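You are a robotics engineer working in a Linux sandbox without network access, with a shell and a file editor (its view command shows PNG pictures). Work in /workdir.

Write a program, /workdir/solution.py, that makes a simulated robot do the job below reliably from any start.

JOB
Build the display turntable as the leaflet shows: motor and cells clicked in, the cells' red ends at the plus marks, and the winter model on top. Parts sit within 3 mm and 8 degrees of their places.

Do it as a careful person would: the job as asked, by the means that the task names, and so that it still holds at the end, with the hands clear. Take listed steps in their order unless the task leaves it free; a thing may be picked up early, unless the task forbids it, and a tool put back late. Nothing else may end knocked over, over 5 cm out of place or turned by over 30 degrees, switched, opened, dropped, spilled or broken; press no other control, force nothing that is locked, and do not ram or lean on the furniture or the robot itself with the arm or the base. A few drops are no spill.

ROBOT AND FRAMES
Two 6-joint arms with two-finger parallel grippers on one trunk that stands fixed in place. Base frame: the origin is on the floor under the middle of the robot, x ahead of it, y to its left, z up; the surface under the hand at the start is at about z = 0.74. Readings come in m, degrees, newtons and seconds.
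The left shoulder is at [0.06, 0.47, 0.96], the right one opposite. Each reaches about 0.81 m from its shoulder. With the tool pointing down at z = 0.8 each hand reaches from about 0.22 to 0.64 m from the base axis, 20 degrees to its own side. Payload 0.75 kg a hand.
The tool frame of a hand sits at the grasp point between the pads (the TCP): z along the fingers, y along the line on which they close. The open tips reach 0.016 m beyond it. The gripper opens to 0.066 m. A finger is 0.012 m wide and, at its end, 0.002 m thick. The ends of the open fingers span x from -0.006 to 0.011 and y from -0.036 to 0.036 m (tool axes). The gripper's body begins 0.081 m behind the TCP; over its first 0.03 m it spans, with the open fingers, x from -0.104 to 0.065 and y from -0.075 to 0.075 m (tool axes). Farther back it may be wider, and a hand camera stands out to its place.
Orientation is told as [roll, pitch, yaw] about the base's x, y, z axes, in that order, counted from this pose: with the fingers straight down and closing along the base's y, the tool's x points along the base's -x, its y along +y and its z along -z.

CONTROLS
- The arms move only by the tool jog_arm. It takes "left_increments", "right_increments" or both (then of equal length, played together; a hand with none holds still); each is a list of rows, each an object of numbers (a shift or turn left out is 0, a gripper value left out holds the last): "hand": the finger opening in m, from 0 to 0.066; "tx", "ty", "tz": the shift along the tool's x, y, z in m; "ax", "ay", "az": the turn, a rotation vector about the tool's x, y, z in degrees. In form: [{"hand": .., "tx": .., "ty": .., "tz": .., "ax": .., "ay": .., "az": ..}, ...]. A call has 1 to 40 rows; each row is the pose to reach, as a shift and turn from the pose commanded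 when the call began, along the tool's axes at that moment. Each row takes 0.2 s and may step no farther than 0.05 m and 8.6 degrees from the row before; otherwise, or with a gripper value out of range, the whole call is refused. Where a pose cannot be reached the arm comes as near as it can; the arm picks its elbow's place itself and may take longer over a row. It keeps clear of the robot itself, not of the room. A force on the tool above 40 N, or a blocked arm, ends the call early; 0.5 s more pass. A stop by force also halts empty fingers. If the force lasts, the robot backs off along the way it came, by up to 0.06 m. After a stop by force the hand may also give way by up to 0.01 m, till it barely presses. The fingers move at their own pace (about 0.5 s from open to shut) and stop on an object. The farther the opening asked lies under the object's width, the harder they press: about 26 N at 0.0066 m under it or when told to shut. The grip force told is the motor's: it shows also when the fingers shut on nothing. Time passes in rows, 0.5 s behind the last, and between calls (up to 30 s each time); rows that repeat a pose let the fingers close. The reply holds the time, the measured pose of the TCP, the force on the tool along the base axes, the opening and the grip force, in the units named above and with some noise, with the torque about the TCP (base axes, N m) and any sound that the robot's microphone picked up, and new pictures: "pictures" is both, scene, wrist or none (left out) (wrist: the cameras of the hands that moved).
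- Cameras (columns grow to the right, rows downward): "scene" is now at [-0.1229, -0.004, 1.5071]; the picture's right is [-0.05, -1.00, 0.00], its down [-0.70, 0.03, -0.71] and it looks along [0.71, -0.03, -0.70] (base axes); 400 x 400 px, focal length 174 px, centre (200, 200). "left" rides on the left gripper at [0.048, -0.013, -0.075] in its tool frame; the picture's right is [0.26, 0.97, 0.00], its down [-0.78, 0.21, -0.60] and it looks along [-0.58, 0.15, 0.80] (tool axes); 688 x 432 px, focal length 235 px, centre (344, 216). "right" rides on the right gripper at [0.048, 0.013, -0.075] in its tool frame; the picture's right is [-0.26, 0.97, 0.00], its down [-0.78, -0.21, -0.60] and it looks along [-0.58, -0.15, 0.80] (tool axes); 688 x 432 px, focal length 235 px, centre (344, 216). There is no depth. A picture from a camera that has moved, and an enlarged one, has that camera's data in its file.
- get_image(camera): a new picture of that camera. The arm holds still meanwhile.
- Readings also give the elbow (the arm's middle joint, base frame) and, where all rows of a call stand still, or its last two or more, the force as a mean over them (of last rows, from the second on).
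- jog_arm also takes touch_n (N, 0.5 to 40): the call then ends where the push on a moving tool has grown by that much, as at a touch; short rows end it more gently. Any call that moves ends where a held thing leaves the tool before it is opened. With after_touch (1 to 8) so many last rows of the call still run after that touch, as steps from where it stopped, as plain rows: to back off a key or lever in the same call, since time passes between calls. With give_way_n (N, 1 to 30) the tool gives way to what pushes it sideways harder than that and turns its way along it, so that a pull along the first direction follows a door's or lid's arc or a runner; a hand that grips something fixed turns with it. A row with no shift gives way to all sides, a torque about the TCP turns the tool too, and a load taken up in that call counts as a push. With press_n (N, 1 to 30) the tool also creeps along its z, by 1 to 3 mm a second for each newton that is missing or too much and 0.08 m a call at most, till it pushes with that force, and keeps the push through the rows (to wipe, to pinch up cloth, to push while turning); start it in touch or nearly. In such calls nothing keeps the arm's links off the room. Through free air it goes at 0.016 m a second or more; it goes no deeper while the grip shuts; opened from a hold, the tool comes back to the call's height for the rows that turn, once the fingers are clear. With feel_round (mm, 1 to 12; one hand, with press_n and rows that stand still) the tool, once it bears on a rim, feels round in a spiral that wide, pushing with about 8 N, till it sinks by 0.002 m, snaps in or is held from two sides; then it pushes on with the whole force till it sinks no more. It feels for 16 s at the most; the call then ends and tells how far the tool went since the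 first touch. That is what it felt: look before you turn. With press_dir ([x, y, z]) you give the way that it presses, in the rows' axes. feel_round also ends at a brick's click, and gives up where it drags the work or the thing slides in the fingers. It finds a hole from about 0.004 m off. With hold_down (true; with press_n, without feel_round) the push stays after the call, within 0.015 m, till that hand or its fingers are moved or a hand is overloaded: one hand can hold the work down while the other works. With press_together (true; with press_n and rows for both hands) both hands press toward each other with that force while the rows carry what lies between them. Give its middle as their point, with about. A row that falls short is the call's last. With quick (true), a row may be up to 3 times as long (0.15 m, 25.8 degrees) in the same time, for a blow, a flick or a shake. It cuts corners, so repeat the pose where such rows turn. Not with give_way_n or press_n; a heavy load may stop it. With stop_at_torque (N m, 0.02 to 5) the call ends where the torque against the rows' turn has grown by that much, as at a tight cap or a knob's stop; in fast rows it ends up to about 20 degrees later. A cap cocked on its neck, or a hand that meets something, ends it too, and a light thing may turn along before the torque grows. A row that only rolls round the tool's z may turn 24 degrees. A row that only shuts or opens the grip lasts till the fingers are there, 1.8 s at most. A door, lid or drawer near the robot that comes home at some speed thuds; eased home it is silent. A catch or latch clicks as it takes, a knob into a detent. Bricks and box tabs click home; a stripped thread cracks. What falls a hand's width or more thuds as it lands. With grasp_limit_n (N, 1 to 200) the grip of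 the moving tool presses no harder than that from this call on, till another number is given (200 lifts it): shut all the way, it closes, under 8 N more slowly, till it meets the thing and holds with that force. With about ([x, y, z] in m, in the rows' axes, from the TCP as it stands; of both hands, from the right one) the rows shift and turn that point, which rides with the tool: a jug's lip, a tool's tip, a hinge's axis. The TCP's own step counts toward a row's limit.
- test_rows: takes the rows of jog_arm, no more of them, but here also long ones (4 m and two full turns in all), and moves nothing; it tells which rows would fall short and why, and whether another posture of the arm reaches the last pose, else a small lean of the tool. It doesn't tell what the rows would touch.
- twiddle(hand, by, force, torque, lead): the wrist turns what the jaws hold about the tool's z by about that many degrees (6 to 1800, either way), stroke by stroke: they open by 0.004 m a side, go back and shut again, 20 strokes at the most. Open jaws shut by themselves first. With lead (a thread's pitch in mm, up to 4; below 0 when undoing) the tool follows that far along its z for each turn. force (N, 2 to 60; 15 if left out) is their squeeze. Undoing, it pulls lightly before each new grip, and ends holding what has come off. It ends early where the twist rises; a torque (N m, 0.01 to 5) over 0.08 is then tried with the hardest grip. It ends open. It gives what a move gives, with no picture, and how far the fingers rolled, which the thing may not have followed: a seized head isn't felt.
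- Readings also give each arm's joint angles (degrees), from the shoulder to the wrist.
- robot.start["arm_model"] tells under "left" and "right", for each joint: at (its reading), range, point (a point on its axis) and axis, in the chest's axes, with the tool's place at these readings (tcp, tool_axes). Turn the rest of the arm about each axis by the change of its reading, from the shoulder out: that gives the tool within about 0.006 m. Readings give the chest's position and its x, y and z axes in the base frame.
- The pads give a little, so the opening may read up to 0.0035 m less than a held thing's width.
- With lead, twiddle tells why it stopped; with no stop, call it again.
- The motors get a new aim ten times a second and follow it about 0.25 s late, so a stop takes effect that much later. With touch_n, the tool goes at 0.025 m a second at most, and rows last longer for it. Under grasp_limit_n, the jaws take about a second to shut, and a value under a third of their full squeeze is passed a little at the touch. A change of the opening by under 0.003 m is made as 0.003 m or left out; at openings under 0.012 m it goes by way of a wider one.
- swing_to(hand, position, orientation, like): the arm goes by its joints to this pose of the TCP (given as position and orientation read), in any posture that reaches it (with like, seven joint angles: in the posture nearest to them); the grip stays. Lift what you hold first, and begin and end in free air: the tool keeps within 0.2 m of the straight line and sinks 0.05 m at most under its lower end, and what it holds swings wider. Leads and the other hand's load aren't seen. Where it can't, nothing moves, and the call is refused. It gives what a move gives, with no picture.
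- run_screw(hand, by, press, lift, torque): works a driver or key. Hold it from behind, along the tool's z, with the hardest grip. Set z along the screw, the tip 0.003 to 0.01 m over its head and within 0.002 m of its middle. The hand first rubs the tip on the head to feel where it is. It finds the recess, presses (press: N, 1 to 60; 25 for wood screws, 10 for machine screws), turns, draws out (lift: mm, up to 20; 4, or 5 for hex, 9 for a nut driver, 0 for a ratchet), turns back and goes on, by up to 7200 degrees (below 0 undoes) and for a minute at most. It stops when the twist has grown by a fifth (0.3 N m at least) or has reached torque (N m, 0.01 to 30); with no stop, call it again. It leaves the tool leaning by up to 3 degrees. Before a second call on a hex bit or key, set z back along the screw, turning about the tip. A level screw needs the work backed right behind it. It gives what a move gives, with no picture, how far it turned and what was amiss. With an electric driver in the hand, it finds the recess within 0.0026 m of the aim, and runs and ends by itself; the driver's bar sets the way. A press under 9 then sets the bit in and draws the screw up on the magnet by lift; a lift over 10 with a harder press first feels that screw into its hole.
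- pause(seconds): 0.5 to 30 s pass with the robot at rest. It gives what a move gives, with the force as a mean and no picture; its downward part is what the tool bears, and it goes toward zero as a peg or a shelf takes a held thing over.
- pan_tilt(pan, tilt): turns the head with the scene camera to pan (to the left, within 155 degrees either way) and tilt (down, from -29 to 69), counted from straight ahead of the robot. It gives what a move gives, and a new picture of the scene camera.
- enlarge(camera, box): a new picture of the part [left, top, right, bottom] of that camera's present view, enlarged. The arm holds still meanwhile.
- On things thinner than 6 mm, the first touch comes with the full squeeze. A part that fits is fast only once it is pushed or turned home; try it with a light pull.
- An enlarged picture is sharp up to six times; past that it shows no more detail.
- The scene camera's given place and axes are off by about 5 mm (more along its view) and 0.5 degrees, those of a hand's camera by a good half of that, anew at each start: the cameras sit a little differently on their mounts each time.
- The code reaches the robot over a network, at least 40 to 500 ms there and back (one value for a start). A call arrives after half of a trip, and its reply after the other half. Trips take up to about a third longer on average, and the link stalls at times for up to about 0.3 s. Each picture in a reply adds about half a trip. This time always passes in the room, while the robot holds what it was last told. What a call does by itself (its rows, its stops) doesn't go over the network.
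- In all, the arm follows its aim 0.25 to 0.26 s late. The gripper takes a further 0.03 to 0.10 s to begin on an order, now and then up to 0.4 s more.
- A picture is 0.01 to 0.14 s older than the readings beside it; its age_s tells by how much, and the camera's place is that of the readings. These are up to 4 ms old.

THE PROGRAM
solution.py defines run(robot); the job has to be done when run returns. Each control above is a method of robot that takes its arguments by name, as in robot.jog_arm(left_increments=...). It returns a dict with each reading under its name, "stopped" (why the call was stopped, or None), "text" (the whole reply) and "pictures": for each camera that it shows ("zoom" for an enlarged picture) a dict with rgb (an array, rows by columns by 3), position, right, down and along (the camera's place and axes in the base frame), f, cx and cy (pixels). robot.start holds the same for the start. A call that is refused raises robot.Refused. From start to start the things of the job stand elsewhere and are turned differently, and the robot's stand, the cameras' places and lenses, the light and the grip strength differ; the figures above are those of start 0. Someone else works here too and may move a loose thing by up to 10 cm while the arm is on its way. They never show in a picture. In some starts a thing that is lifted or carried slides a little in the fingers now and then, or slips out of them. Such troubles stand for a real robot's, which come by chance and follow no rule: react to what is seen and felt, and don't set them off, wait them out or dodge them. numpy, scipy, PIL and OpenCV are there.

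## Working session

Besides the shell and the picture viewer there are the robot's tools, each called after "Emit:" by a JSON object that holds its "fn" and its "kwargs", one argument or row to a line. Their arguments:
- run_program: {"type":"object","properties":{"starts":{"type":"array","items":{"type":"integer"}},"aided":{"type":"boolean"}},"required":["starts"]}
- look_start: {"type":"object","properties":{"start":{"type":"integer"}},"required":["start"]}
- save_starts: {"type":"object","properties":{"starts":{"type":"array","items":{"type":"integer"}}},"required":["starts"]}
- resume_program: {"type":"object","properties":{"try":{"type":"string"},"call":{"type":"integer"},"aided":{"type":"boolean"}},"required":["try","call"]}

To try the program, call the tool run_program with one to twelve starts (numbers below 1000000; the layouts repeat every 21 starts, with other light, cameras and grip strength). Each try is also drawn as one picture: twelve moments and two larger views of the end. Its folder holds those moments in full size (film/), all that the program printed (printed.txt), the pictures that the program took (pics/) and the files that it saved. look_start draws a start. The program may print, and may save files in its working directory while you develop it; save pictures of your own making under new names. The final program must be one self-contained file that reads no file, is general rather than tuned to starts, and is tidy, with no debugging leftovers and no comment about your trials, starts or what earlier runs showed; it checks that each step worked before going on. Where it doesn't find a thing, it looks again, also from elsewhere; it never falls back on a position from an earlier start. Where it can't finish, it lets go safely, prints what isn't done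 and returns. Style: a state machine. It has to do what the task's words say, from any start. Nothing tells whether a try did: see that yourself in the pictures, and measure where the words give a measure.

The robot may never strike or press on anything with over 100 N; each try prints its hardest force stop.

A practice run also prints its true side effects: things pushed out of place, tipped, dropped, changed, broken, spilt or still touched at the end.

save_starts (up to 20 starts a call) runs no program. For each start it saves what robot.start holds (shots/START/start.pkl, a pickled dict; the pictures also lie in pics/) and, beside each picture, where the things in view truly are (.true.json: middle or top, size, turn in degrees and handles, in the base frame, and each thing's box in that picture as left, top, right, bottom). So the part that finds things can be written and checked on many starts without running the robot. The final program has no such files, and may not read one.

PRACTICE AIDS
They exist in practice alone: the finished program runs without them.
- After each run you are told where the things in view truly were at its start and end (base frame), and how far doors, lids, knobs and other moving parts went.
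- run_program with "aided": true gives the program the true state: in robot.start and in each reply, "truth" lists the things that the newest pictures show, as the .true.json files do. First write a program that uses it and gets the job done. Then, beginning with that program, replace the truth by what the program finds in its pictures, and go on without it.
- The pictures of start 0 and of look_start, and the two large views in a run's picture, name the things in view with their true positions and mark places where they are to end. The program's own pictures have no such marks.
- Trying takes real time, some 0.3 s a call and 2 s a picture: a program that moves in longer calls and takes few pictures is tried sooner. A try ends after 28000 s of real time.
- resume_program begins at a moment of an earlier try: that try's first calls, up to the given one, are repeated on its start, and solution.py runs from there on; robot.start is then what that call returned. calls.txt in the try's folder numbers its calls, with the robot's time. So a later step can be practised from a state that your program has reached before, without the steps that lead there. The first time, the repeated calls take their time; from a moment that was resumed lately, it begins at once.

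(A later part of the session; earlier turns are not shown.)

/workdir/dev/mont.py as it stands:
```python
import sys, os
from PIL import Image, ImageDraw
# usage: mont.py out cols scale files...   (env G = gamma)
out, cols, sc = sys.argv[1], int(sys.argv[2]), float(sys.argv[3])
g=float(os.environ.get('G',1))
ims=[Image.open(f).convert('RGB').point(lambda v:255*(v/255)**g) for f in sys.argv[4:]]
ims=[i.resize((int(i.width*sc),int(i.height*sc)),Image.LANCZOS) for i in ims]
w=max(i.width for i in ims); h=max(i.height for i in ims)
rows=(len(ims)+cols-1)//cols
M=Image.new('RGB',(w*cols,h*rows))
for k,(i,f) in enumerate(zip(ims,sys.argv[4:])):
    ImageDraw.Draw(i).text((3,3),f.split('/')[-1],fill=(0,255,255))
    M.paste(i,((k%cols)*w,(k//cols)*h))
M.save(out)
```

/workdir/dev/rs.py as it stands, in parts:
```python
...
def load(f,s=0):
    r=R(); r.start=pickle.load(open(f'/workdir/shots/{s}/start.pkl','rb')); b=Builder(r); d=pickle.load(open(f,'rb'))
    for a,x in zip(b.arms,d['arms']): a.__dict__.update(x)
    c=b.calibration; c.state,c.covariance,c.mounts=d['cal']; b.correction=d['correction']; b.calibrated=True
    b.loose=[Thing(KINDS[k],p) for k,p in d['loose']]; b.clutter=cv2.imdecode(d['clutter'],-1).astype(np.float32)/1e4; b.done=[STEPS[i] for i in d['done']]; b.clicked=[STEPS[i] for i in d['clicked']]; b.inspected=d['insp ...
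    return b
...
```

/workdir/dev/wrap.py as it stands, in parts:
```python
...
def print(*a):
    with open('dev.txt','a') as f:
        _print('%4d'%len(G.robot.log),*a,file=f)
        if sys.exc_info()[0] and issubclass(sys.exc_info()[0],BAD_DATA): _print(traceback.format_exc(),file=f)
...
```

Emit:
{"fn": "run_program", "kwargs": {
  "starts": [630,631,632,633,634,635,636,637,638,639,640,641],
  "aided": true
}}

```text
start 630: the program ran to its end; ended at 865 s after 563 calls; force stops 0; side effects: none; picture: runs/041_start630/film.png
truly, at the start (base frame, m): turntable base middle [0.557, 0.032, 0.768], turned -91.0 degrees; small gear middle [0.569, 0.178, 0.746], turned 102.0 degrees; large gear middle [0.676, 0.297, 0.746], turned -86.0 degrees; orange roller middle [0.42, 0.108, 0.749], turned 151.0 degrees; orange roller middle [0.609, 0.417, 0.749], turned -160.0 degrees; turntable platter middle [0.447, -0.248, 0.758], turned 16.0 degrees; mounted winter model middle [0.46, -0.432, 0.766], turned -118.0 degrees; small motor middle [0.377, 0.027, 0.752], turned -135.0 degrees; green cell middle [0.459, 0.186, 0.747], turned -166.0 degrees; green cell middle [0.36, 0.119, 0.747], turned 4.0 degrees; cell rest middle [0.496, 0.285, 0.745], turned -90.0 degrees; roller rest middle [0.606, 0.285, 0.744], turned -90.0 degrees
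truly, at the end (base frame, m): turntable base middle [0.336, 0.042, 0.768], turned -35.0 degrees; large gear middle [0.337, 0.043, 0.772], turned -168.0 degrees; orange roller middle [0.367, -0.023, 0.775], turned 115.0 degrees; turntable platter middle [0.337, 0.044, 0.784], turned -35.0 degrees; mounted winter model middle [0.329, 0.031, 0.813], turned -35.0 degrees; green cell middle [0.302, -0.006, 0.757], turned -35.0 degrees; green cell middle [0.319, 0.019, 0.757], turned -35.0 degrees; model tool chest middle [0.221, 0.69, 0.748], turned -80.0 degrees; turret shell middle [0.306, 0.708, 0.752], turned -84.0 degrees; cell rest middle [0.496, 0.285, 0.745], turned -90.0 degrees

start 631: the program ran to its end; ended at 1185 s after 731 calls; force stops 0; side effects: none; picture: runs/041_start631/film.png
truly, at the start (base frame, m): turntable base middle [0.551, -0.082, 0.768], turned -16.0 degrees; small gear middle [0.374, 0.084, 0.746], turned 125.0 degrees; large gear middle [0.64, 0.153, 0.746], turned -20.0 degrees; orange roller middle [0.345, 0.253, 0.749], turned 35.0 degrees; orange roller middle [0.699, 0.432, 0.749], turned 78.0 degrees; orange roller middle [0.489, 0.16, 0.749], turned 101.0 degrees; turntable platter middle [0.581, -0.308, 0.758], turned 179.0 degrees; mounted winter model middle [0.582, -0.489, 0.766], turned 11.0 degrees; small motor middle [0.46, 0.066, 0.752], turned -93.0 degrees; green cell middle [0.463, 0.222, 0.751], turned 18.0 degrees; green cell middle [0.354, 0.159, 0.747], turned -46.0 degrees; cell rest middle [0.507, 0.255, 0.745], turned -81.0 degrees; roller rest middle [0.606, 0.285, 0.744], turned -90.0 degrees
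truly, at the end (base frame, m): turntable base middle [0.329, 0.033, 0.768], turned -37.0 degrees; large gear middle [0.33, 0.034, 0.772], turned 172.0 degrees; orange roller middle [0.357, -0.032, 0.775], turned 112.0 degrees; turntable platter middle [0.33, 0.034, 0.784], turned -129.0 degrees; mounted winter model middle [0.321, 0.022, 0.813], turned -38.0 degrees; green cell middle [0.294, -0.014, 0.757], turned -37.0 degrees; green cell middle [0.312, 0.01, 0.757], turned -37.0 degrees; model tool chest middle [0.221, 0.69, 0.748], turned -80.0 degrees; turret shell middle [0.306, 0.708, 0.752], turned -84.0 degrees; model gun middle [0.388, 0.787, 0.746], turned -87.0 degrees

start 632: the program ran to its end; ended at 1273 s after 796 calls; force stops 0; side effects: none; picture: runs/041_start632/film.png
truly, at the start (base frame, m): turntable base middle [0.481, -0.016, 0.768], turned -87.0 degrees; small gear middle [0.633, -0.052, 0.746], turned -156.0 degrees; large gear middle [0.642, 0.138, 0.746], turned -73.0 degrees; orange roller middle [0.647, 0.404, 0.749], turned -66.0 degrees; orange roller middle [0.679, 0.301, 0.749], turned -7.0 degrees; turntable platter middle [0.581, -0.259, 0.758], turned -69.0 degrees; mounted winter model middle [0.377, -0.504, 0.766], turned -89.0 degrees; small motor middle [0.499, 0.133, 0.752], turned 76.0 degrees; green cell middle [0.558, 0.306, 0.747], turned -134.0 degrees; green cell middle [0.401, 0.139, 0.747], turned -31.0 degrees; cell rest middle [0.497, 0.318, 0.745], turned -105.0 degrees; roller rest middle [0.606, 0.285, 0.744], turned -90.0 degrees
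truly, at the end (base frame, m): turntable base middle [0.332, 0.035, 0.768], turned -100.0 degrees; small gear middle [0.371, 0.062, 0.772], turned -71.0 degrees; large gear middle [0.334, 0.035, 0.772], turned 8.0 degrees; orange roller middle [0.318, 0.006, 0.757], turned -130.0 degrees; orange roller middle [0.405, 0.022, 0.775], turned -10.0 degrees; orange roller middle [0.308, 0.101, 0.775], turned 110.0 degrees; turntable platter middle [0.581, -0.259, 0.758], turned -69.0 degrees; mounted winter model middle [0.377, -0.504, 0.766], turned -89.0 degrees; small motor middle [0.376, 0.085, 0.76], turned 23.0 degrees; green cell middle [0.274, 0.044, 0.758], turned -100.0 degrees; green cell middle [0.304, 0.039, 0.757], turned -100.0 degrees; model fuel can middle [0.291, 0.62, 0.751], turned -75.0 degrees; model fuel can middle [0.221, 0.62, 0.751], turned -105.0 degrees; model tool chest middle [0.221, 0.69, 0.748], turned -80.0 degrees; turret shell middle [0.306, 0.708, 0.752], turned -84.0 degrees; cell rest middle [0.497, 0.318, 0.745], turned -105.0 degrees

start 633: the program ran to its end; ended at 3316 s after 1276 calls; force stops 0; side effects: none; picture: runs/041_start633/film.png
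truly, at the start (base frame, m): turntable base middle [0.591, -0.004, 0.768], turned -4.0 degrees; small gear middle [0.467, -0.144, 0.746], turned -119.0 degrees; large gear middle [0.42, 0.001, 0.746], turned -15.0 degrees; orange roller middle [0.584, 0.149, 0.749], turned 45.0 degrees; orange roller middle [0.671, 0.18, 0.749], turned 179.0 degrees; orange roller middle [0.736, 0.324, 0.749], turned 124.0 degrees; turntable platter middle [0.418, -0.292, 0.758], turned 174.0 degrees; mounted winter model middle [0.605, -0.353, 0.766], turned 9.0 degrees; small motor middle [0.379, 0.131, 0.752], turned 122.0 degrees; green cell middle [0.387, 0.384, 0.747], turned 8.0 degrees; green cell middle [0.334, 0.261, 0.747], turned -84.0 degrees; cell rest middle [0.496, 0.285, 0.745], turned -90.0 degrees
truly, at the end (base frame, m): turntable base middle [0.324, 0.041, 0.768], turned -25.0 degrees; small gear middle [0.308, 0.086, 0.772], turned -48.0 degrees; large gear middle [0.325, 0.042, 0.772], turned -33.0 degrees; orange roller middle [0.253, 0.035, 0.775], turned 5.0 degrees; turntable platter middle [0.418, -0.292, 0.758], turned 174.0 degrees; mounted winter model middle [0.605, -0.353, 0.766], turned 9.0 degrees; green cell middle [0.299, -0.013, 0.757], turned -25.0 degrees; green cell middle [0.312, 0.015, 0.757], turned -25.0 degrees; model tool chest middle [0.221, 0.69, 0.748], turned -80.0 degrees; turret shell middle [0.306, 0.708, 0.752], turned -84.0 degrees; model aerial middle [0.466, 0.63, 0.776], turned -90.0 degrees; cell rest middle [0.496, 0.285, 0.745], turned -90.0 degrees; model gun middle [0.388, 0.787, 0.746], turned -87.0 degrees

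start 634: the program ran to its end; ended at 890 s after 581 calls; force stops 0; side effects: none; picture: runs/041_start634/film.png
truly, at the start (base frame, m): turntable base middle [0.468, -0.015, 0.768], turned -93.0 degrees; small gear middle [0.308, 0.149, 0.746], turned 175.0 degrees; large gear middle [0.569, 0.156, 0.746], turned -113.0 degrees; orange roller middle [0.527, 0.37, 0.749], turned -109.0 degrees; orange roller middle [0.554, 0.302, 0.749], turned -84.0 degrees; orange roller middle [0.681, 0.179, 0.749], turned -161.0 degrees; turntable platter middle [0.577, -0.265, 0.758], turned 166.0 degrees; mounted winter model middle [0.371, -0.353, 0.766], turned 89.0 degrees; small motor middle [0.433, 0.154, 0.752], turned -20.0 degrees; green cell middle [0.442, 0.292, 0.75], turned -4.0 degrees; green cell middle [0.475, 0.207, 0.747], turned -146.0 degrees; cell rest middle [0.496, 0.285, 0.745], turned -90.0 degrees; roller rest middle [0.606, 0.285, 0.744], turned -90.0 degrees
truly, at the end (base frame, m): turntable base middle [0.32, 0.018, 0.768], turned -96.0 degrees; small gear middle [0.308, 0.149, 0.746], turned 175.0 degrees; large gear middle [0.361, -0.021, 0.754], turned -101.0 degrees; turntable platter middle [0.577, -0.265, 0.758], turned 166.0 degrees; mounted winter model middle [0.371, -0.353, 0.766], turned 89.0 degrees; small motor middle [0.36, 0.072, 0.76], turned -70.0 degrees; green cell middle [0.291, 0.021, 0.757], turned -96.0 degrees; green cell middle [0.262, 0.024, 0.757], turned -95.0 degrees; model tool chest middle [0.221, 0.69, 0.748], turned -80.0 degrees; turret shell middle [0.306, 0.708, 0.752], turned -84.0 degrees; cell rest middle [0.496, 0.285, 0.745], turned -90.0 degrees; model gun middle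 [0.388, 0.787, 0.746], turned -87.0 degrees

start 635: the program ran to its end; ended at 2547 s after 939 calls; force stops 0; side effects: turn cell1 on the floor; picture: runs/041_start635/film.png
truly, at the start (base frame, m): turntable base middle [0.59, -0.032, 0.768], turned 99.0 degrees; small gear middle [0.727, 0.234, 0.746], turned 118.0 degrees; large gear middle [0.443, 0.405, 0.746], turned -104.0 degrees; orange roller middle [0.473, 0.369, 0.749], turned 49.0 degrees; orange roller middle [0.705, 0.384, 0.749], turned -154.0 degrees; turntable platter middle [0.546, -0.261, 0.758], turned -84.0 degrees; mounted winter model middle [0.58, -0.441, 0.766], turned 61.0 degrees; small motor middle [0.439, 0.122, 0.752], turned -35.0 degrees; green cell middle [0.535, 0.233, 0.753], turned 176.0 degrees; green cell middle [0.411, 0.233, 0.747], turned -64.0 degrees; cell rest middle [0.51, 0.234, 0.745], turned -90.0 degrees; roller rest middle [0.606, 0.285, 0.744], turned -90.0 degrees
truly, at the end (base frame, m): turntable base middle [0.331, 0.035, 0.768], turned 87.0 degrees; small gear middle [0.727, 0.234, 0.746], turned 118.0 degrees; large gear middle [0.443, 0.405, 0.746], turned -104.0 degrees; orange roller middle [0.473, 0.369, 0.749], turned 49.0 degrees; orange roller middle [0.533, 0.132, 0.749], turned -127.0 degrees; turntable platter middle [0.546, -0.261, 0.758], turned -84.0 degrees; mounted winter model middle [0.58, -0.441, 0.766], turned 61.0 degrees; small motor middle [0.43, 0.165, 0.752], turned -35.0 degrees; green cell middle [0.36, 0.034, 0.757], turned 87.0 degrees; model tool chest middle [0.221, 0.69, 0.748], turned -80.0 degrees; turret shell middle [0.306, 0.708, 0.752], turned -84.0 degrees; model aerial middle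 [0.466, 0.63, 0.776], turned -90.0 degrees

start 636: the program ran to its end; ended at 1060 s after 656 calls; force stops 0; side effects: none; picture: runs/041_start636/film.png
truly, at the start (base frame, m): turntable base middle [0.495, -0.035, 0.768], turned -88.0 degrees; small gear middle [0.711, 0.28, 0.746], turned -90.0 degrees; large gear middle [0.386, 0.277, 0.746], turned 85.0 degrees; orange roller middle [0.662, 0.351, 0.749], turned 121.0 degrees; orange roller middle [0.393, 0.173, 0.749], turned -127.0 degrees; orange roller middle [0.621, 0.176, 0.749], turned -35.0 degrees; turntable platter middle [0.392, -0.28, 0.758], turned -177.0 degrees; mounted winter model middle [0.624, -0.405, 0.766], turned -106.0 degrees; small motor middle [0.543, 0.139, 0.752], turned -166.0 degrees; green cell middle [0.54, 0.295, 0.752], turned -170.0 degrees; green cell middle [0.509, 0.208, 0.747], turned 173.0 degrees; cell rest middle [0.501, 0.305, 0.745], turned -96.0 degrees; roller rest middle [0.606, 0.285, 0.744], turned -90.0 degrees
truly, at the end (base frame, m): turntable base middle [0.331, 0.039, 0.768], turned -90.0 degrees; turntable platter middle [0.333, 0.039, 0.784], turned 123.0 degrees; mounted winter model middle [0.426, -0.422, 0.765], turned 65.0 degrees; model tool chest middle [0.221, 0.69, 0.748], turned -80.0 degrees; turret shell middle [0.306, 0.708, 0.752], turned -84.0 degrees; cell rest middle [0.501, 0.305, 0.745], turned -96.0 degrees

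start 637: the program ran to its end; ended at 750 s after 557 calls; force stops 0; side effects: none; picture: runs/041_start637/film.png
truly, at the start (base frame, m): turntable base middle [0.375, -0.073, 0.768], turned 96.0 degrees; small gear middle [0.512, -0.105, 0.746], turned -170.0 degrees; large gear middle [0.659, 0.179, 0.746], turned 0.0 degrees; orange roller middle [0.544, -0.047, 0.749], turned 174.0 degrees; orange roller middle [0.434, 0.162, 0.749], turned -68.0 degrees; turntable platter middle [0.59, -0.264, 0.758], turned -178.0 degrees; mounted winter model middle [0.567, -0.473, 0.766], turned 3.0 degrees; small motor middle [0.58, 0.157, 0.752], turned -82.0 degrees; green cell middle [0.398, 0.402, 0.747], turned -147.0 degrees; green cell middle [0.443, 0.277, 0.747], turned -105.0 degrees; cell rest middle [0.511, 0.291, 0.745], turned -76.0 degrees; roller rest middle [0.606, 0.285, 0.744], turned -90.0 degrees
truly, at the end (base frame, m): turntable base middle [0.335, 0.034, 0.768], turned 97.0 degrees; small gear middle [0.304, -0.003, 0.772], turned -150.0 degrees; large gear middle [0.333, 0.034, 0.772], turned 20.0 degrees; orange roller middle [0.377, -0.024, 0.775], turned -53.0 degrees; turntable platter middle [0.334, 0.034, 0.784], turned -142.0 degrees; mounted winter model middle [0.349, 0.036, 0.813], turned 96.0 degrees; small motor middle [0.307, -0.027, 0.76], turned -129.0 degrees; green cell middle [0.363, 0.037, 0.757], turned 96.0 degrees; green cell middle [0.393, 0.041, 0.757], turned 96.0 degrees; model tool chest middle [0.221, 0.69, 0.748], turned -80.0 degrees; turret shell middle [0.306, 0.708, 0.752], turned -84.0 degrees; cell rest middle [0.511, 0.291, 0.745], turned -76.0 degrees

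start 638: the program ran to its end; ended at 1546 s after 841 calls; force stops 0; side effects: none; picture: runs/041_start638/film.png
truly, at the start (base frame, m): turntable base middle [0.545, -0.035, 0.768], turned -174.0 degrees; small gear middle [0.463, 0.206, 0.746], turned -141.0 degrees; large gear middle [0.63, 0.136, 0.746], turned 149.0 degrees; orange roller middle [0.733, 0.31, 0.749], turned -149.0 degrees; orange roller middle [0.529, 0.1, 0.749], turned 165.0 degrees; orange roller middle [0.657, 0.412, 0.749], turned 57.0 degrees; turntable platter middle [0.528, -0.269, 0.758], turned -16.0 degrees; mounted winter model middle [0.593, -0.45, 0.766], turned 76.0 degrees; small motor middle [0.472, 0.109, 0.752], turned 1.0 degrees; green cell middle [0.396, 0.232, 0.747], turned -31.0 degrees; cell rest middle [0.546, 0.285, 0.745], turned -90.0 degrees
truly, at the end (base frame, m): turntable base middle [0.333, 0.016, 0.768], turned 164.0 degrees; small gear middle [0.355, -0.026, 0.772], turned -170.0 degrees; large gear middle [0.333, 0.015, 0.772], turned 177.0 degrees; orange roller middle [0.402, 0.032, 0.775], turned 13.0 degrees; orange roller middle [0.191, 0.216, 0.749], turned -23.0 degrees; orange roller middle [0.312, -0.054, 0.775], turned -106.0 degrees; turntable platter middle [0.528, -0.269, 0.758], turned -16.0 degrees; mounted winter model middle [0.593, -0.45, 0.766], turned 76.0 degrees; small motor middle [0.378, -0.033, 0.76], turned -15.0 degrees; green cell middle [0.341, 0.044, 0.757], turned 164.0 degrees; green cell middle [0.35, 0.073, 0.757], turned 164.0 degrees; model fuel can middle [0.271, 0.62, 0.751], turned -105.0 degrees; model fuel can middle [0.341, 0.62, 0.751], turned -75.0 degrees; model tool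 chest middle [0.271, 0.69, 0.748], turned -80.0 degrees; turret shell middle [0.356, 0.708, 0.752], turned -84.0 degrees; model aerial middle [0.516, 0.63, 0.776], turned -90.0 degrees

start 639: the program ran to its end; ended at 1033 s after 710 calls; force stops 0; side effects: none; picture: runs/041_start639/film.png
truly, at the start (base frame, m): turntable base middle [0.574, -0.04, 0.768], turned -91.0 degrees; small gear middle [0.411, -0.062, 0.746], turned -25.0 degrees; large gear middle [0.658, 0.12, 0.746], turned -146.0 degrees; orange roller middle [0.544, 0.127, 0.749], turned 27.0 degrees; orange roller middle [0.478, 0.165, 0.749], turned -165.0 degrees; orange roller middle [0.443, 0.051, 0.749], turned 84.0 degrees; turntable platter middle [0.566, -0.266, 0.758], turned -168.0 degrees; mounted winter model middle [0.422, -0.463, 0.766], turned -26.0 degrees; small motor middle [0.332, 0.001, 0.752], turned 61.0 degrees; green cell middle [0.456, 0.211, 0.747], turned 5.0 degrees; green cell middle [0.336, 0.064, 0.747], turned -30.0 degrees; cell rest middle [0.496, 0.285, 0.745], turned -90.0 degrees; roller rest middle [0.606, 0.285, 0.744], turned -90.0 degrees
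truly, at the end (base frame, m): turntable base middle [0.338, 0.037, 0.768], turned -114.0 degrees; large gear middle [0.339, 0.037, 0.772], turned 110.0 degrees; orange roller middle [0.281, -0.007, 0.775], turned 37.0 degrees; turntable platter middle [0.339, 0.036, 0.784], turned -132.0 degrees; mounted winter model middle [0.325, 0.042, 0.813], turned -114.0 degrees; green cell middle [0.312, 0.049, 0.757], turned -114.0 degrees; green cell middle [0.284, 0.061, 0.757], turned -114.0 degrees; model tool chest middle [0.221, 0.69, 0.748], turned -80.0 degrees; turret shell middle [0.306, 0.708, 0.752], turned -84.0 degrees; cell rest middle [0.496, 0.285, 0.745], turned -90.0 degrees; model gun middle [0.388, 0.787, 0.746], turned -87.0 degrees

start 640: the program ran to its end; ended at 1132 s after 616 calls; force stops 0; side effects: none; picture: runs/041_start640/film.png
truly, at the start (base frame, m): turntable base middle [0.567, -0.014, 0.768], turned -88.0 degrees; small gear middle [0.522, 0.137, 0.746], turned 101.0 degrees; large gear middle [0.286, -0.008, 0.746], turned 134.0 degrees; orange roller middle [0.58, 0.186, 0.749], turned 85.0 degrees; orange roller middle [0.387, 0.168, 0.749], turned -142.0 degrees; turntable platter middle [0.573, -0.261, 0.758], turned 1.0 degrees; mounted winter model middle [0.402, -0.394, 0.766], turned 146.0 degrees; small motor middle [0.315, 0.095, 0.752], turned -140.0 degrees; green cell middle [0.533, 0.353, 0.747], turned -64.0 degrees; green cell middle [0.32, 0.185, 0.747], turned -103.0 degrees; cell rest middle [0.496, 0.285, 0.745], turned -90.0 degrees
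truly, at the end (base frame, m): turntable base middle [0.345, 0.038, 0.768], turned -163.0 degrees; small gear middle [0.522, 0.137, 0.746], turned 101.0 degrees; large gear middle [0.21, -0.065, 0.746], turned 134.0 degrees; orange roller middle [0.58, 0.186, 0.749], turned 85.0 degrees; orange roller middle [0.387, 0.168, 0.749], turned -142.0 degrees; turntable platter middle [0.573, -0.261, 0.758], turned 1.0 degrees; mounted winter model middle [0.402, -0.394, 0.766], turned 146.0 degrees; small motor middle [0.41, 0.021, 0.76], turned -93.0 degrees; green cell middle [0.328, 0.094, 0.757], turned -163.0 degrees; green cell middle [0.337, 0.065, 0.757], turned -163.0 degrees; model tool chest middle [0.221, 0.69, 0.748], turned -80.0 degrees; turret shell middle [0.306, 0.708, 0.752], turned -84.0 degrees; cell rest middle [0.496, 0.285, 0.745], turned -90.0 degrees; model gun middle [0.388, 0.787, 0.746], turned -87.0 degrees

start 641: the program ran to its end; ended at 1788 s after 814 calls; force stops 0; side effects: none; picture: runs/041_start641/film.png
truly, at the start (base frame, m): turntable base middle [0.388, -0.035, 0.768], turned -178.0 degrees; large gear middle [0.603, 0.113, 0.746], turned -93.0 degrees; orange roller middle [0.724, 0.268, 0.749], turned -85.0 degrees; orange roller middle [0.52, 0.075, 0.749], turned -148.0 degrees; orange roller middle [0.629, 0.035, 0.749], turned 85.0 degrees; turntable platter middle [0.481, -0.272, 0.758], turned 8.0 degrees; mounted winter model middle [0.532, -0.466, 0.766], turned 38.0 degrees; small motor middle [0.493, 0.179, 0.752], turned -148.0 degrees; green cell middle [0.412, 0.345, 0.747], turned -144.0 degrees; green cell middle [0.347, 0.184, 0.747], turned -21.0 degrees; cell rest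 middle [0.496, 0.285, 0.745], turned -90.0 degrees; roller rest middle [0.606, 0.285, 0.744], turned -90.0 degrees
truly, at the end (base frame, m): turntable base middle [0.331, 0.042, 0.768], turned -176.0 degrees; small gear middle [0.367, 0.01, 0.772], turned -85.0 degrees; large gear middle [0.331, 0.041, 0.772], turned -37.0 degrees; orange roller middle [0.391, 0.08, 0.775], turned 34.0 degrees; orange roller middle [0.336, -0.031, 0.775], turned 94.0 degrees; orange roller middle [0.689, 0.058, 0.749], turned 160.0 degrees; turntable platter middle [0.481, -0.272, 0.758], turned 8.0 degrees; mounted winter model middle [0.532, -0.466, 0.766], turned 38.0 degrees; small motor middle [0.391, 0.011, 0.76], turned -129.0 degrees; green cell middle [0.328, 0.101, 0.757], turned -176.0 degrees; green cell middle [0.33, 0.07, 0.758], turned -176.0 degrees; model tool chest middle [0.221, 0.69, 0.748], turned -80.0 degrees; turret shell middle [0.306, 0.708, 0.752], turned -84.0 degrees; cell rest middle [0.496, 0.285, 0.745], turned -90.0 degrees; model gun middle [0.388, 0.787, 0.746], turned -87.0 degrees
```

```bash
cd /workdir; for s in 632 633 634 635 636 638 640 641; do echo "== $s"; grep -E "DROP|^ *[0-9]+ [a-z_]+: |Not done|END|TILTED|does not sit" runs/041_start$s/dev.txt | grep -v "test drop" | awk '{k=$0; sub(/^ *[0-9]+ +/,"",k); c[k]++; if(c[k]<=2)print}' | cut -c1-150 | tail -14; done
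```

```text
== 632
  53 DROP cell at [420.61 191.41 756.76]
 295 DROP small gear at [469.48 -10.12 786.32]
 472 DROP roller at [498.8  274.91 805.49]
 635 DROP roller at [324.45  26.8  819.7 ]
 652 examine: the roller cannot be taken where it lies
 663 examine: the roller cannot be taken where it lies
 795 Not done: roller, platter, model
 796 END done 7 real 1607
== 633
  92 DROP motor at [351.05 189.08 762.05]
  96 set_down: the motor is not in the fingers
  98 set_down: the motor is not in the fingers
 119 fetch: the motor is not where it was seen
 310 carry: the left arm did not arrive: stopped in row 6 (left hand): the held thing left the tool; the commanded pose is now the measured one
 375 DROP small gear at [313.17  83.83 806.74]
 446 DROP roller at [559.56 181.37 776.96]
 509 seat: the left arm did not arrive: stopped in row 1 (left hand): the held thing left the tool; the commanded pose is now the measured one
 580 examine: the roller is not where it was seen
 643 search: no roller is found
 705 examine: the roller is not where it was seen
 768 search: no roller is found
1275 END by cap
1276 END done 7 real 2833
== 634
 198 DROP large gear at [319.59  20.05 823.88]
 212     TILTED [('large gear', [0.363, -0.019, 0.754], 180)]
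 225 grasp: the large gear is not in the fingers
 239     TILTED [('large gear', [0.363, -0.019, 0.754], 180)]
 252 grasp: the large gear is not in the fingers
 266     TILTED [('large gear', [0.363, -0.019, 0.755], 180), ('large gear', [0.363, -0.019, 0.754], 180)]
 368     TILTED [('large gear', [0.363, -0.019, 0.754], 180), ('large gear', [0.363, -0.019, 0.755], 180)]
 471     TILTED [('large gear', [0.363, -0.019, 0.754], 180), ('large gear', [0.363, -0.019, 0.755], 179)]
 527     TILTED [('large gear', [0.361, -0.021, 0.754], 180), ('large gear', [0.361, -0.021, 0.755], 179)]
 551     TILTED [('large gear', [0.361, -0.021, 0.754], 180)]
 581     TILTED [('large gear', [0.361, -0.021, 0.754], 180)]
 581 Not done: large gear, small gear, roller, roller, roller, platter, model
 581 END done 3 real 945
== 635
 139 DROP cell at [381.3  120.94 811.43]
 254 search: no cell is found
 302 search: no cell is found
 939 Not done: cell, motor, large gear, small gear, roller, roller, roller, platter, model
 939 END done 1 real 2147
== 636
 350 DROP roller at [351.8    9.63 813.57]
 495 DROP model at [ 582.08 -305.56  841.88]
 510     TILTED [('mounted winter model', [0.426, -0.422, 0.765], 90)]
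 510 examine: the model cannot be taken where it lies
 519     TILTED [('mounted winter model', [0.426, -0.422, 0.765], 90)]
 519 examine: the model cannot be taken where it lies
 619 examine: the model is not where it was seen
 651 fetch: the model is not where it was seen
 655 Not done: model
 656 END done 9 real 1285
== 638
 210 DROP large gear at [533.59 138.44 783.05]
 334 DROP roller at [496.54  85.73 810.3 ]
 396 fetch: the roller is not where it was seen
 506 grasp: the fingers do not get down round the roller
 526 fetch: the roller is not where it was seen
 547 grasp: the roller is not where it was seen
 566 grasp: the roller is not where it was seen
 600 grasp: the fingers do not get down round the roller
 633 fetch: the left arm did not arrive: out of reach
 668 fetch: the left arm did not arrive: out of reach
 685 examine: the roller cannot be taken where it lies
 836 Not done: roller, platter, model
 841 END done 7 real 1737
== 640
  42 fetch: the large gear is not where it was seen
 239 fetch: the left arm did not arrive: out of reach
 272 fetch: the left arm did not arrive: out of reach
 410 grasp: the left arm did not arrive: out of reach
 481 grasp: the large gear is not where it was seen
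 550 grasp: the large gear is not where it was seen
 615 Not done: large gear, small gear, roller, roller, roller, platter, model
 616 END done 3 real 1156
== 641
 394 DROP roller at [520.61 130.73 775.66]
 410 fetch: the roller is not where it was seen
 450 examine: the roller cannot be taken where it lies
 486 examine: the roller cannot be taken where it lies
 559 fetch: a place is out of the left arm's reach
 639 fetch: the roller is not where it was seen
 767 grasp: the roller is not in the fingers
 770 recover: the left arm did not arrive: out of reach
 813 Not done: roller, platter, model
 814 END done 7 real 1798
```

```bash
cd /workdir; grep -v "^ *[0-9]* \{4,\}\(base\|sink\|held\|press\)" runs/041_start640/dev.txt | sed -n '4,12p;22,44p' | cut -c1-170; ls runs/041_start640/o*survey* | head -4; ls runs/041_start638/o*survey* | tail -1; python3 dev/mont.py /tmp/m.png 1 .8 $(ls runs/041_start640/o*survey* | sed -n 3p) $(ls runs/041_start638/o*survey* | tail -1)
```

```text
  39     [ 2.06  0.24 -0.25 -5.21 -0.36  2.94  0.9   0.3  -0.33 -2.39 -0.   -0.09] table 740.1 [-3.65 -4.44  0.12]
  39 FETCH t=83/99 large gear right spot [ 0.27 -0.1   0.74] cost 0.1 pitch 0 [284.1 -7.3 740.1 | 0.0 0.0 0.0]
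  42     loose large gear 0.05 0.09 0.10 0.09 0.07 0.10 0.09 0.10 0.15 mm[0.00 0.00 0.00] deg[0.0 0.0 0.0] z -0.0 tilt 0
  42 fetch: the large gear is not where it was seen
  42 RECOVER t=93/106
  46 SURVEY t=98/108
  56     platter 1.00 model 0.97 cell 0.94 cell 0.76 roller 0.97 roller 0.89 roller 0.89 small gear 0.88 motor 0.61
  56 FETCH t=102/126 motor left spot [0.27 0.17 0.74] cost 0.7 pitch 0 [317.1 96.9 740.1 | -0.0 0.0 0.0]
  58     loose motor 0.68 0.75 0.77 mm[-2.93 -0.71 0.00] deg[0.0 0.0 -0.0] z -0.0 tilt 0
 147       HEARD snap F [-3.  5.  9.]
 152 CHECK t=274/270
 154 FETCH t=276/272 cell left seat cost 2.0 pitch 0 [534.5 353.5 747.1 | 0.0 0.0 -63.0]
 158     loose cell 0.98 0.98 0.99 mm[0.91 -2.09 -1.51] deg[0.0 0.0 -0.9] z 5.0 tilt 0
 161     loose cell 0.73 0.81 0.79 mm[-0.05 0.44 0.29] deg[-0.1 -0.0 -0.1] z 5.3 tilt 0
 168 CARRY t=299/289
 174 SEAT t=310/302 cell 0 [0. 0. 0.] [53. 40. 84.  3. 64. 69.]
 185       HEARD snap F [ 0.4  0.8 17.6]
 188 CHECK t=325/319
 189 FETCH t=326/320 motor left seat cost 1.5 pitch 0 [270.0 170.0 740.1 | 0.0 0.0 -60.0]
 193     loose motor 0.51 0.60 0.59 mm[2.25 -2.16 0.47] deg[0.0 0.0 -0.0] z -0.0 tilt 0
 195     loose motor 0.61 0.59 0.62 mm[0.06 0.01 -0.00] deg[0.0 -0.0 -0.0] z -0.0 tilt 0
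 203 CARRY t=343/337
 211 SEAT t=353/350 motor 0 [0. 0. 0.] [50. 57. 50.  6. 74. 35.]
 217       HEARD snap F [ 1.5 -1.6 19.3]
 220 CHECK t=363/362
 221 SEARCH t=364/362
 225     sits large gear False 0.08 mm[1.71 2.11 -0.08] deg[0.1 0.0 -5.2]
 228     sits large gear False 0.06 mm[-0.03 0.47 -0.01] deg[0.0 -0.0 0.5]
 231     sits large gear False 0.16 mm[1.11 2.61 -0.01] deg[0.0 0.0 1.5]
 234     sits large gear False 0.11 mm[-2.21 3.25 -0.01] deg[0.0 0.0 -1.2]
 238 FETCH t=409/400 large gear left seat cost 0.3 pitch 0 [208.7 -66.0 740.8 | 0.0 -0.0 0.0]
 239 fetch: the left arm did not arrive: out of reach
runs/041_start640/o001_13_survey.jpg
runs/041_start640/o003_56_survey.jpg
runs/041_start640/o019_255_survey.jpg
runs/041_start640/o024_288_survey.jpg
runs/041_start638/o095_816_survey.jpg
```

View /tmp/m.png

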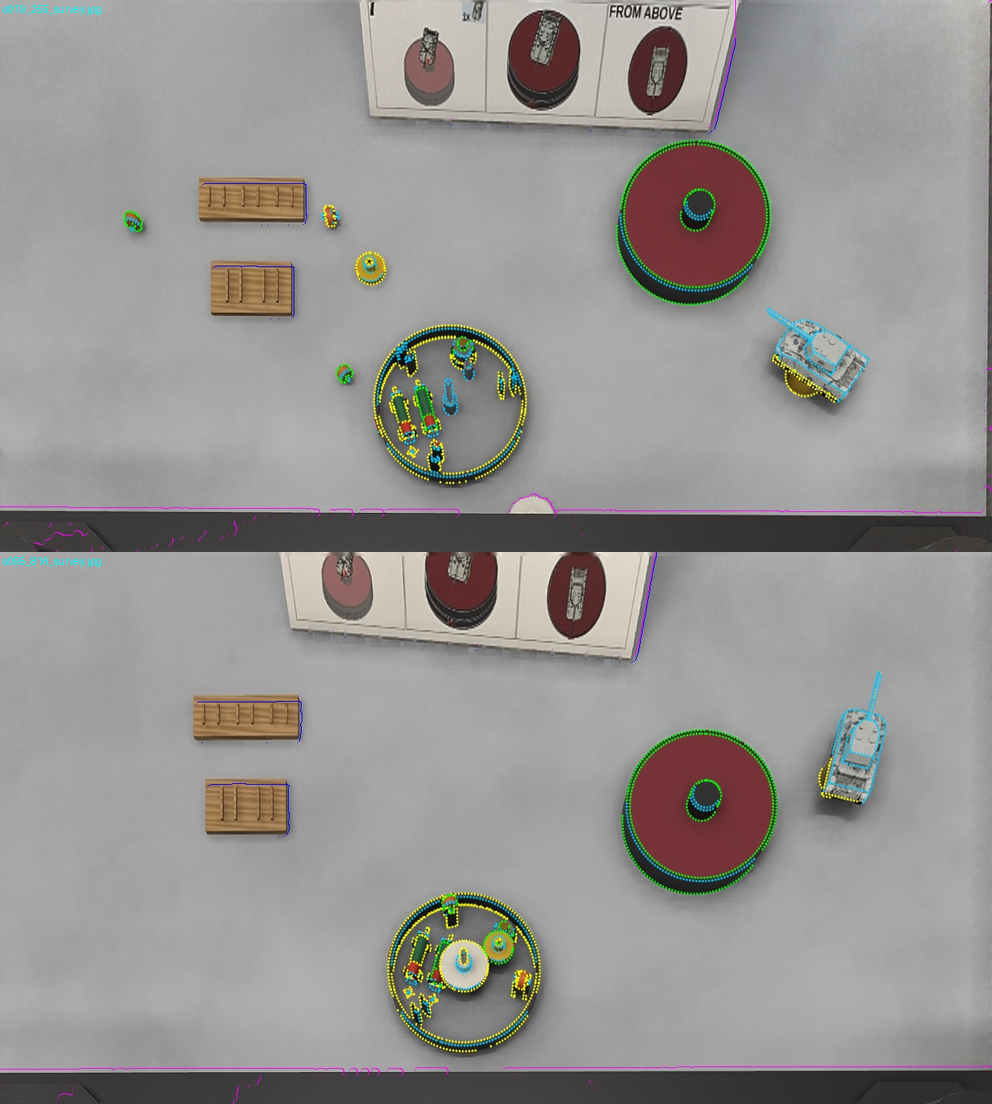

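```bash
cd /workdir; python3 - <<'E'
import pickle,numpy as np
for s in (640,638):
  log=pickle.load(open(f'runs/041_start{s}/log.pkl','rb'))
  for i,(n,k,r) in enumerate(log):
    if 'out of reach' in r.get('text',''):
        print(s,i,n,[l for l in r['text'].split('\n') if 'reach' in l][0][:330]); print('   ',r['left_position'],r['left_orientation'],r['left_joint angles'],r['right_position'])
E
ls runs/041_start640/o*large* | head; ls runs/041_start638/o*looseroller* | tail -12 | tr '\n' ' '
```

```text
640 238 jog_arm left hand out of reach, approached as far as the arm can: row 8 (row 8: the arm would meet the robot's body; short by 0.02 m and 2.0 degrees)
    [0.2214, -0.0492, 0.825] [-4.9, 0.6, -73.1] [70.9, 47.5, 0.0, 60.9, 5.1, 72.5, -3.8] [0.2798, -0.495, 1.0502]
640 271 jog_arm left hand out of reach, approached as far as the arm can: row 8 (row 8: the arm would meet the robot's body; short by 0.016 m and 0.0 degrees)
    [0.2215, -0.0548, 0.8215] [-4.7, 2.1, -58.9] [71.1, 49.4, 0.0, 58.0, 5.3, 73.8, 10.6] [0.2806, -0.4933, 1.0503]
640 304 jog_arm left hand out of reach, approached as far as the arm can: row 8 (row 8: the arm would meet the robot's body; short by 0.018 m and 3.0 degrees)
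    [0.2196, -0.0541, 0.8264] [-5.0, -0.2, -86.7] [71.3, 48.7, 0.0, 58.3, 5.0, 74.2, -16.8] [0.2816, -0.4944, 1.05]
640 338 jog_arm left hand out of reach, approached as far as the arm can: row 8 (row 8: the arm would meet the robot's body; short by 0.007 m and 0.0 degrees)
    [0.2188, -0.0587, 0.8179] [-4.2, 3.5, -44.8] [71.4, 50.5, 0.0, 56.5, 5.5, 74.3, 25.0] [0.2812, -0.4949, 1.0494]
640 372 jog_arm left hand out of reach, approached as far as the arm can: row 8 (row 8: the arm would meet the robot's body; short by 0.015 m and 3.0 degrees)
    [0.2187, -0.0561, 0.8284] [-4.6, -1.4, -101.2] [71.5, 48.9, 0.0, 57.6, 4.9, 74.7, -31.1] [0.281, -0.4937, 1.0494]
640 409 jog_arm left hand out of reach, approached as far as the arm can: row 2 (row 2: the arm would meet the robot's body; short by 0.005 m and 0.0 degrees)
    [0.2165, -0.0634, 0.8027] [-2.9, 4.4, -29.2] [71.8, 52.7, 0.0, 55.3, 5.4, 73.3, 41.1] [0.282, -0.4943, 1.0513]
640 443 jog_arm left hand out of reach, approached as far as the arm can: row 16 (row 16: the arm would meet the robot's body; short by 0.008 m and 2.0 degrees)
    [0.2178, -0.0583, 0.8279] [-3.9, -2.5, -116.9] [71.8, 49.3, 0.0, 56.8, 4.6, 75.0, -46.5] [0.2811, -0.4942, 1.0504]
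640 511 jog_arm left hand out of reach, approached as far as the arm can: row 20 (row 20: the arm would meet the robot's body; short by 0.012 m and 4.0 degrees)
    [0.2178, -0.058, 0.8211] [-3.1, -3.3, -130.2] [71.8, 49.8, 0.0, 57.3, 4.5, 73.9, -59.9] [0.2797, -0.4944, 1.051]
640 581 jog_arm left hand out of reach, approached as far as the arm can: row 1 (row 1: the arm would meet the robot's body; short by 0.007 m and 0.0 degrees)
    [0.2111, -0.0629, 0.8172] [-2.1, -4.0, -149.3] [72.6, 50.9, 0.0, 55.9, 4.5, 74.4, -78.1] [0.2802, -0.4943, 1.0509]
638 632 jog_arm left hand out of reach, approached as far as the arm can: row 9 (row 9: the arm would meet the robot's body; short by 0.007 m and 7.0 degrees)
    [0.1891, 0.2087, 0.8486] [5.7, 9.4, 149.6] [64.0, -2.4, 0.0, 138.9, -0.9, 32.5, -146.2] [0.2852, -0.5024, 1.0512]
638 667 jog_arm left hand out of reach, approached as far as the arm can: row 11 (row 11: the arm would meet the robot's body; short by 0.009 m and 9.0 degrees)
    [0.1945, 0.2105, 0.8493] [5.2, 10.6, 139.8] [62.0, -2.8, 0.0, 139.3, 1.8, 31.7, -160.2] [0.2858, -0.503, 1.051]
638 734 jog_arm left hand out of reach, approached as far as the arm can: row 31 (row 31: the arm would meet the robot's body; short by 0.008 m and 4.0 degrees)
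    [0.1961, 0.1975, 0.8469] [-1.8, -16.5, -24.7] [70.2, -0.5, 0.0, 138.3, -20.6, 30.9, 62.0] [0.2856, -0.5035, 1.051]
638 768 jog_arm left hand out of reach, approached as far as the arm can: row 6 (row 6: the arm would meet the robot's body; short by 0.004 m and 3.0 degrees)
    [0.2105, 0.2142, 0.8459] [-3.8, -39.0, -128.3] [34.7, 10.7, 0.0, 133.3, 49.0, 55.5, -130.8] [0.2853, -0.5022, 1.0509]
638 801 jog_arm left hand out of reach, approached as far as the arm can: row 34 (row 34: the arm would meet the robot's body; short by 0.005 m and 3.0 degrees)
    [0.1958, 0.1953, 0.8487] [-5.7, -4.2, -106.3] [59.2, 6.1, 0.0, 127.0, 9.2, 48.7, -53.5] [0.2844, -0.5023, 1.0496]
638 835 jog_arm left hand out of reach, approached as far as the arm can: row 6 (row 6: the arm would meet the robot's body; short by 0.006 m and 3.0 degrees)
    [0.2115, 0.2124, 0.8458] [-4.2, -38.9, -125.7] [34.9, 10.4, 0.0, 133.9, 50.2, 54.4, -129.4] [0.2856, -0.5016, 1.0501]
runs/041_start640/o002_42_looselargegear.jpg
runs/041_start640/o015_225_sitslargegear.jpg
runs/041_start640/o016_228_sitslargegear.jpg
runs/041_start640/o017_231_sitslargegear.jpg
runs/041_start640/o018_234_sitslargegear.jpg
runs/041_start640/o020_258_sitslargegear.jpg
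runs/041_start640/o021_261_sitslargegear.jpg
runs/041_start640/o022_264_sitslargegear.jpg
runs/041_start640/o023_267_sitslargegear.jpg
runs/041_start640/o025_291_sitslargegear.jpg
runs/041_start638/o055_562_looseroller.jpg runs/041_start638/o056_564_looseroller.jpg runs/041_start638/o057_566_looseroller.jpg runs/041_start638/o059_581_looseroller.jpg runs/041_start638/o060_583_looseroller.jpg runs/041_start638/o061_585_looseroller.jpg runs/041_start638/o062_587_looseroller.jpg runs/041_start638/o063_589_looseroller.jpg runs/041_start638/o075_685_looseroller.jpg runs/041_start638/o077_696_looseroller.jpg runs/041_start638/o078_698_looseroller.jpg runs/041_start638/o079_702_looseroller.jpg 
```

View /workdir/runs/041_start640/film.png

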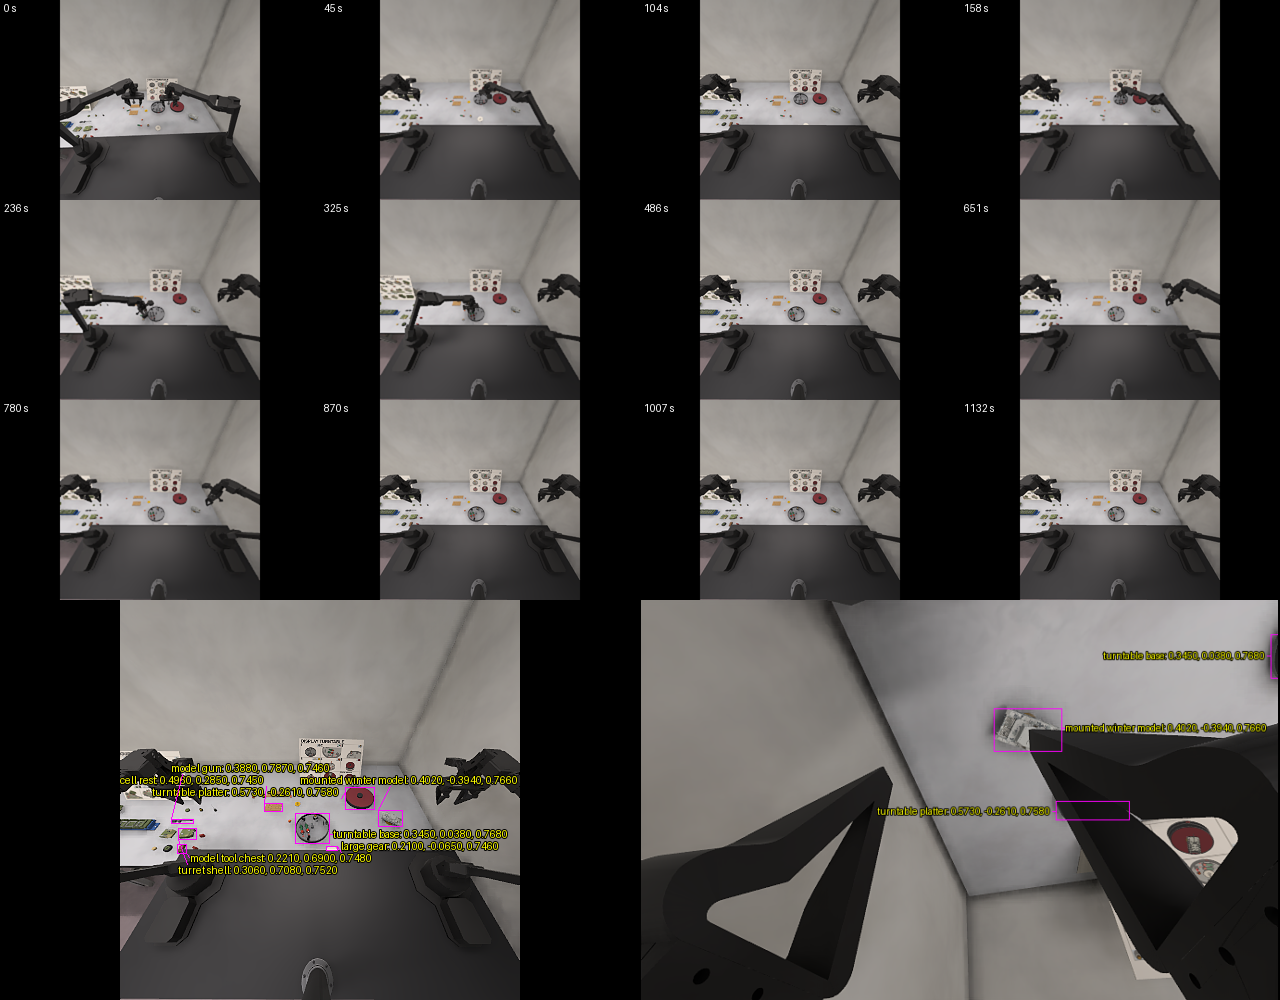

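```bash
cd /workdir; python3 dev/mont.py /tmp/m.png 2 .7 runs/041_start638/o059_581_looseroller.jpg runs/041_start638/o075_685_looseroller.jpg runs/041_start638/o077_696_looseroller.jpg $(ls runs/041_start640/o*looselarge* | sed -n 2p); grep -n "def mosaic" -B3 -A32 src/f_survey.py; grep -n "def clutter" -A32 src/f_survey.py
```

```text
21-    return np.dstack([CORNER[0] + columns * MM, CORNER[1] - rows * MM, np.full(rows.shape, table)])
22-
23-
24:def mosaic(robot, table, correction):
25-    """The table as the scene camera sees it, put together from enlargements and redrawn as from straight above."""
26-    picture = robot.pan_tilt(pan=0, tilt=48)['pictures']['scene']
27-    gains = grey_gains(picture['rgb'])
28-    whole = View(picture, shifted(camera_pose(picture), correction), gains)
29-    view, points = overhead(whole.pose[:3, 3], table, CORNER, EXTENT), table_points(table)
30-    pixels = whole.project(points)
31-    coarse = sample(whole.image, pixels)
32-    total, weights = coarse * 1e-3, np.full(EXTENT[::-1], 1e-3)
33-    size, wanted = whole.size[0] * max(whole.f / 900, 1 / 6), pixels[::10, ::10].reshape(-1, 2)
34-    wanted = wanted[whole.inside(wanted, 1)]
35-    bands = int(np.ptp(wanted[:, 1]) / (size - 2)) + 1
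36-    borders = np.linspace(wanted[:, 1].min(), wanted[:, 1].max(), bands + 1)
37-    for top, first, last in zip(np.linspace(borders[0], borders[-1] - size, bands), borders, borders[1:]):
38-        across = wanted[(wanted[:, 1] >= first) & (wanted[:, 1] <= last), 0]
39-        for left in np.linspace(across.min(), across.max() - size, int(np.ptp(across) / (size - 2)) + 1):
40-            corner = np.clip([left, top], 0, whole.size - size)
41-            picture = robot.enlarge(camera='scene', box=np.r_[corner, corner + size].tolist())['pictures']['zoom']
42-            tile = View(picture, shifted(camera_pose(picture), correction), gains)
43-            pixels = tile.project(points)
44-            weight, fine = np.clip(np.minimum(pixels, tile.size - 1 - pixels).min(2), 0, 15), sample(tile.image, pixels)
45-            total += fine * (weight[..., None] * np.median((coarse[weight > 0] + 1) / (fine[weight > 0] + 1), 0))
46-            weights += weight
47-    view.image = evened(total / weights[..., None])
48-    return view
49-
50-
51-def from_above(view, table):
52-    """The table as a hand's camera sees it, redrawn as from straight above and blank where it is not seen."""
53-    above, pixels = overhead(view.pose[:3, 3], table, CORNER, EXTENT), view.project(table_points(table))
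54-    hidden = cv2.dilate((Drawing(view, []).nearness > 0).astype(np.uint8), disc(8))
55-    image, shown = sample(view.image, pixels), view.inside(pixels) & (sample(hidden, pixels) == 0)
56-    image[~shown] = np.median(image[shown], 0)
182:    def clutter(self):
183-        """Heights of everything but the things: the wooden rests are low, anything else may not be."""
184-        wooden = cv2.blur(self.warm, (25, 25)) > .2
185-        odd, tops = self.foreground(), self.view.project(table_points(self.table + .01))
186-        return np.maximum(self.leaflet, odd * np.where(wooden, .011 * sample(odd, tops), UNKNOWN)).astype(np.float32)
```

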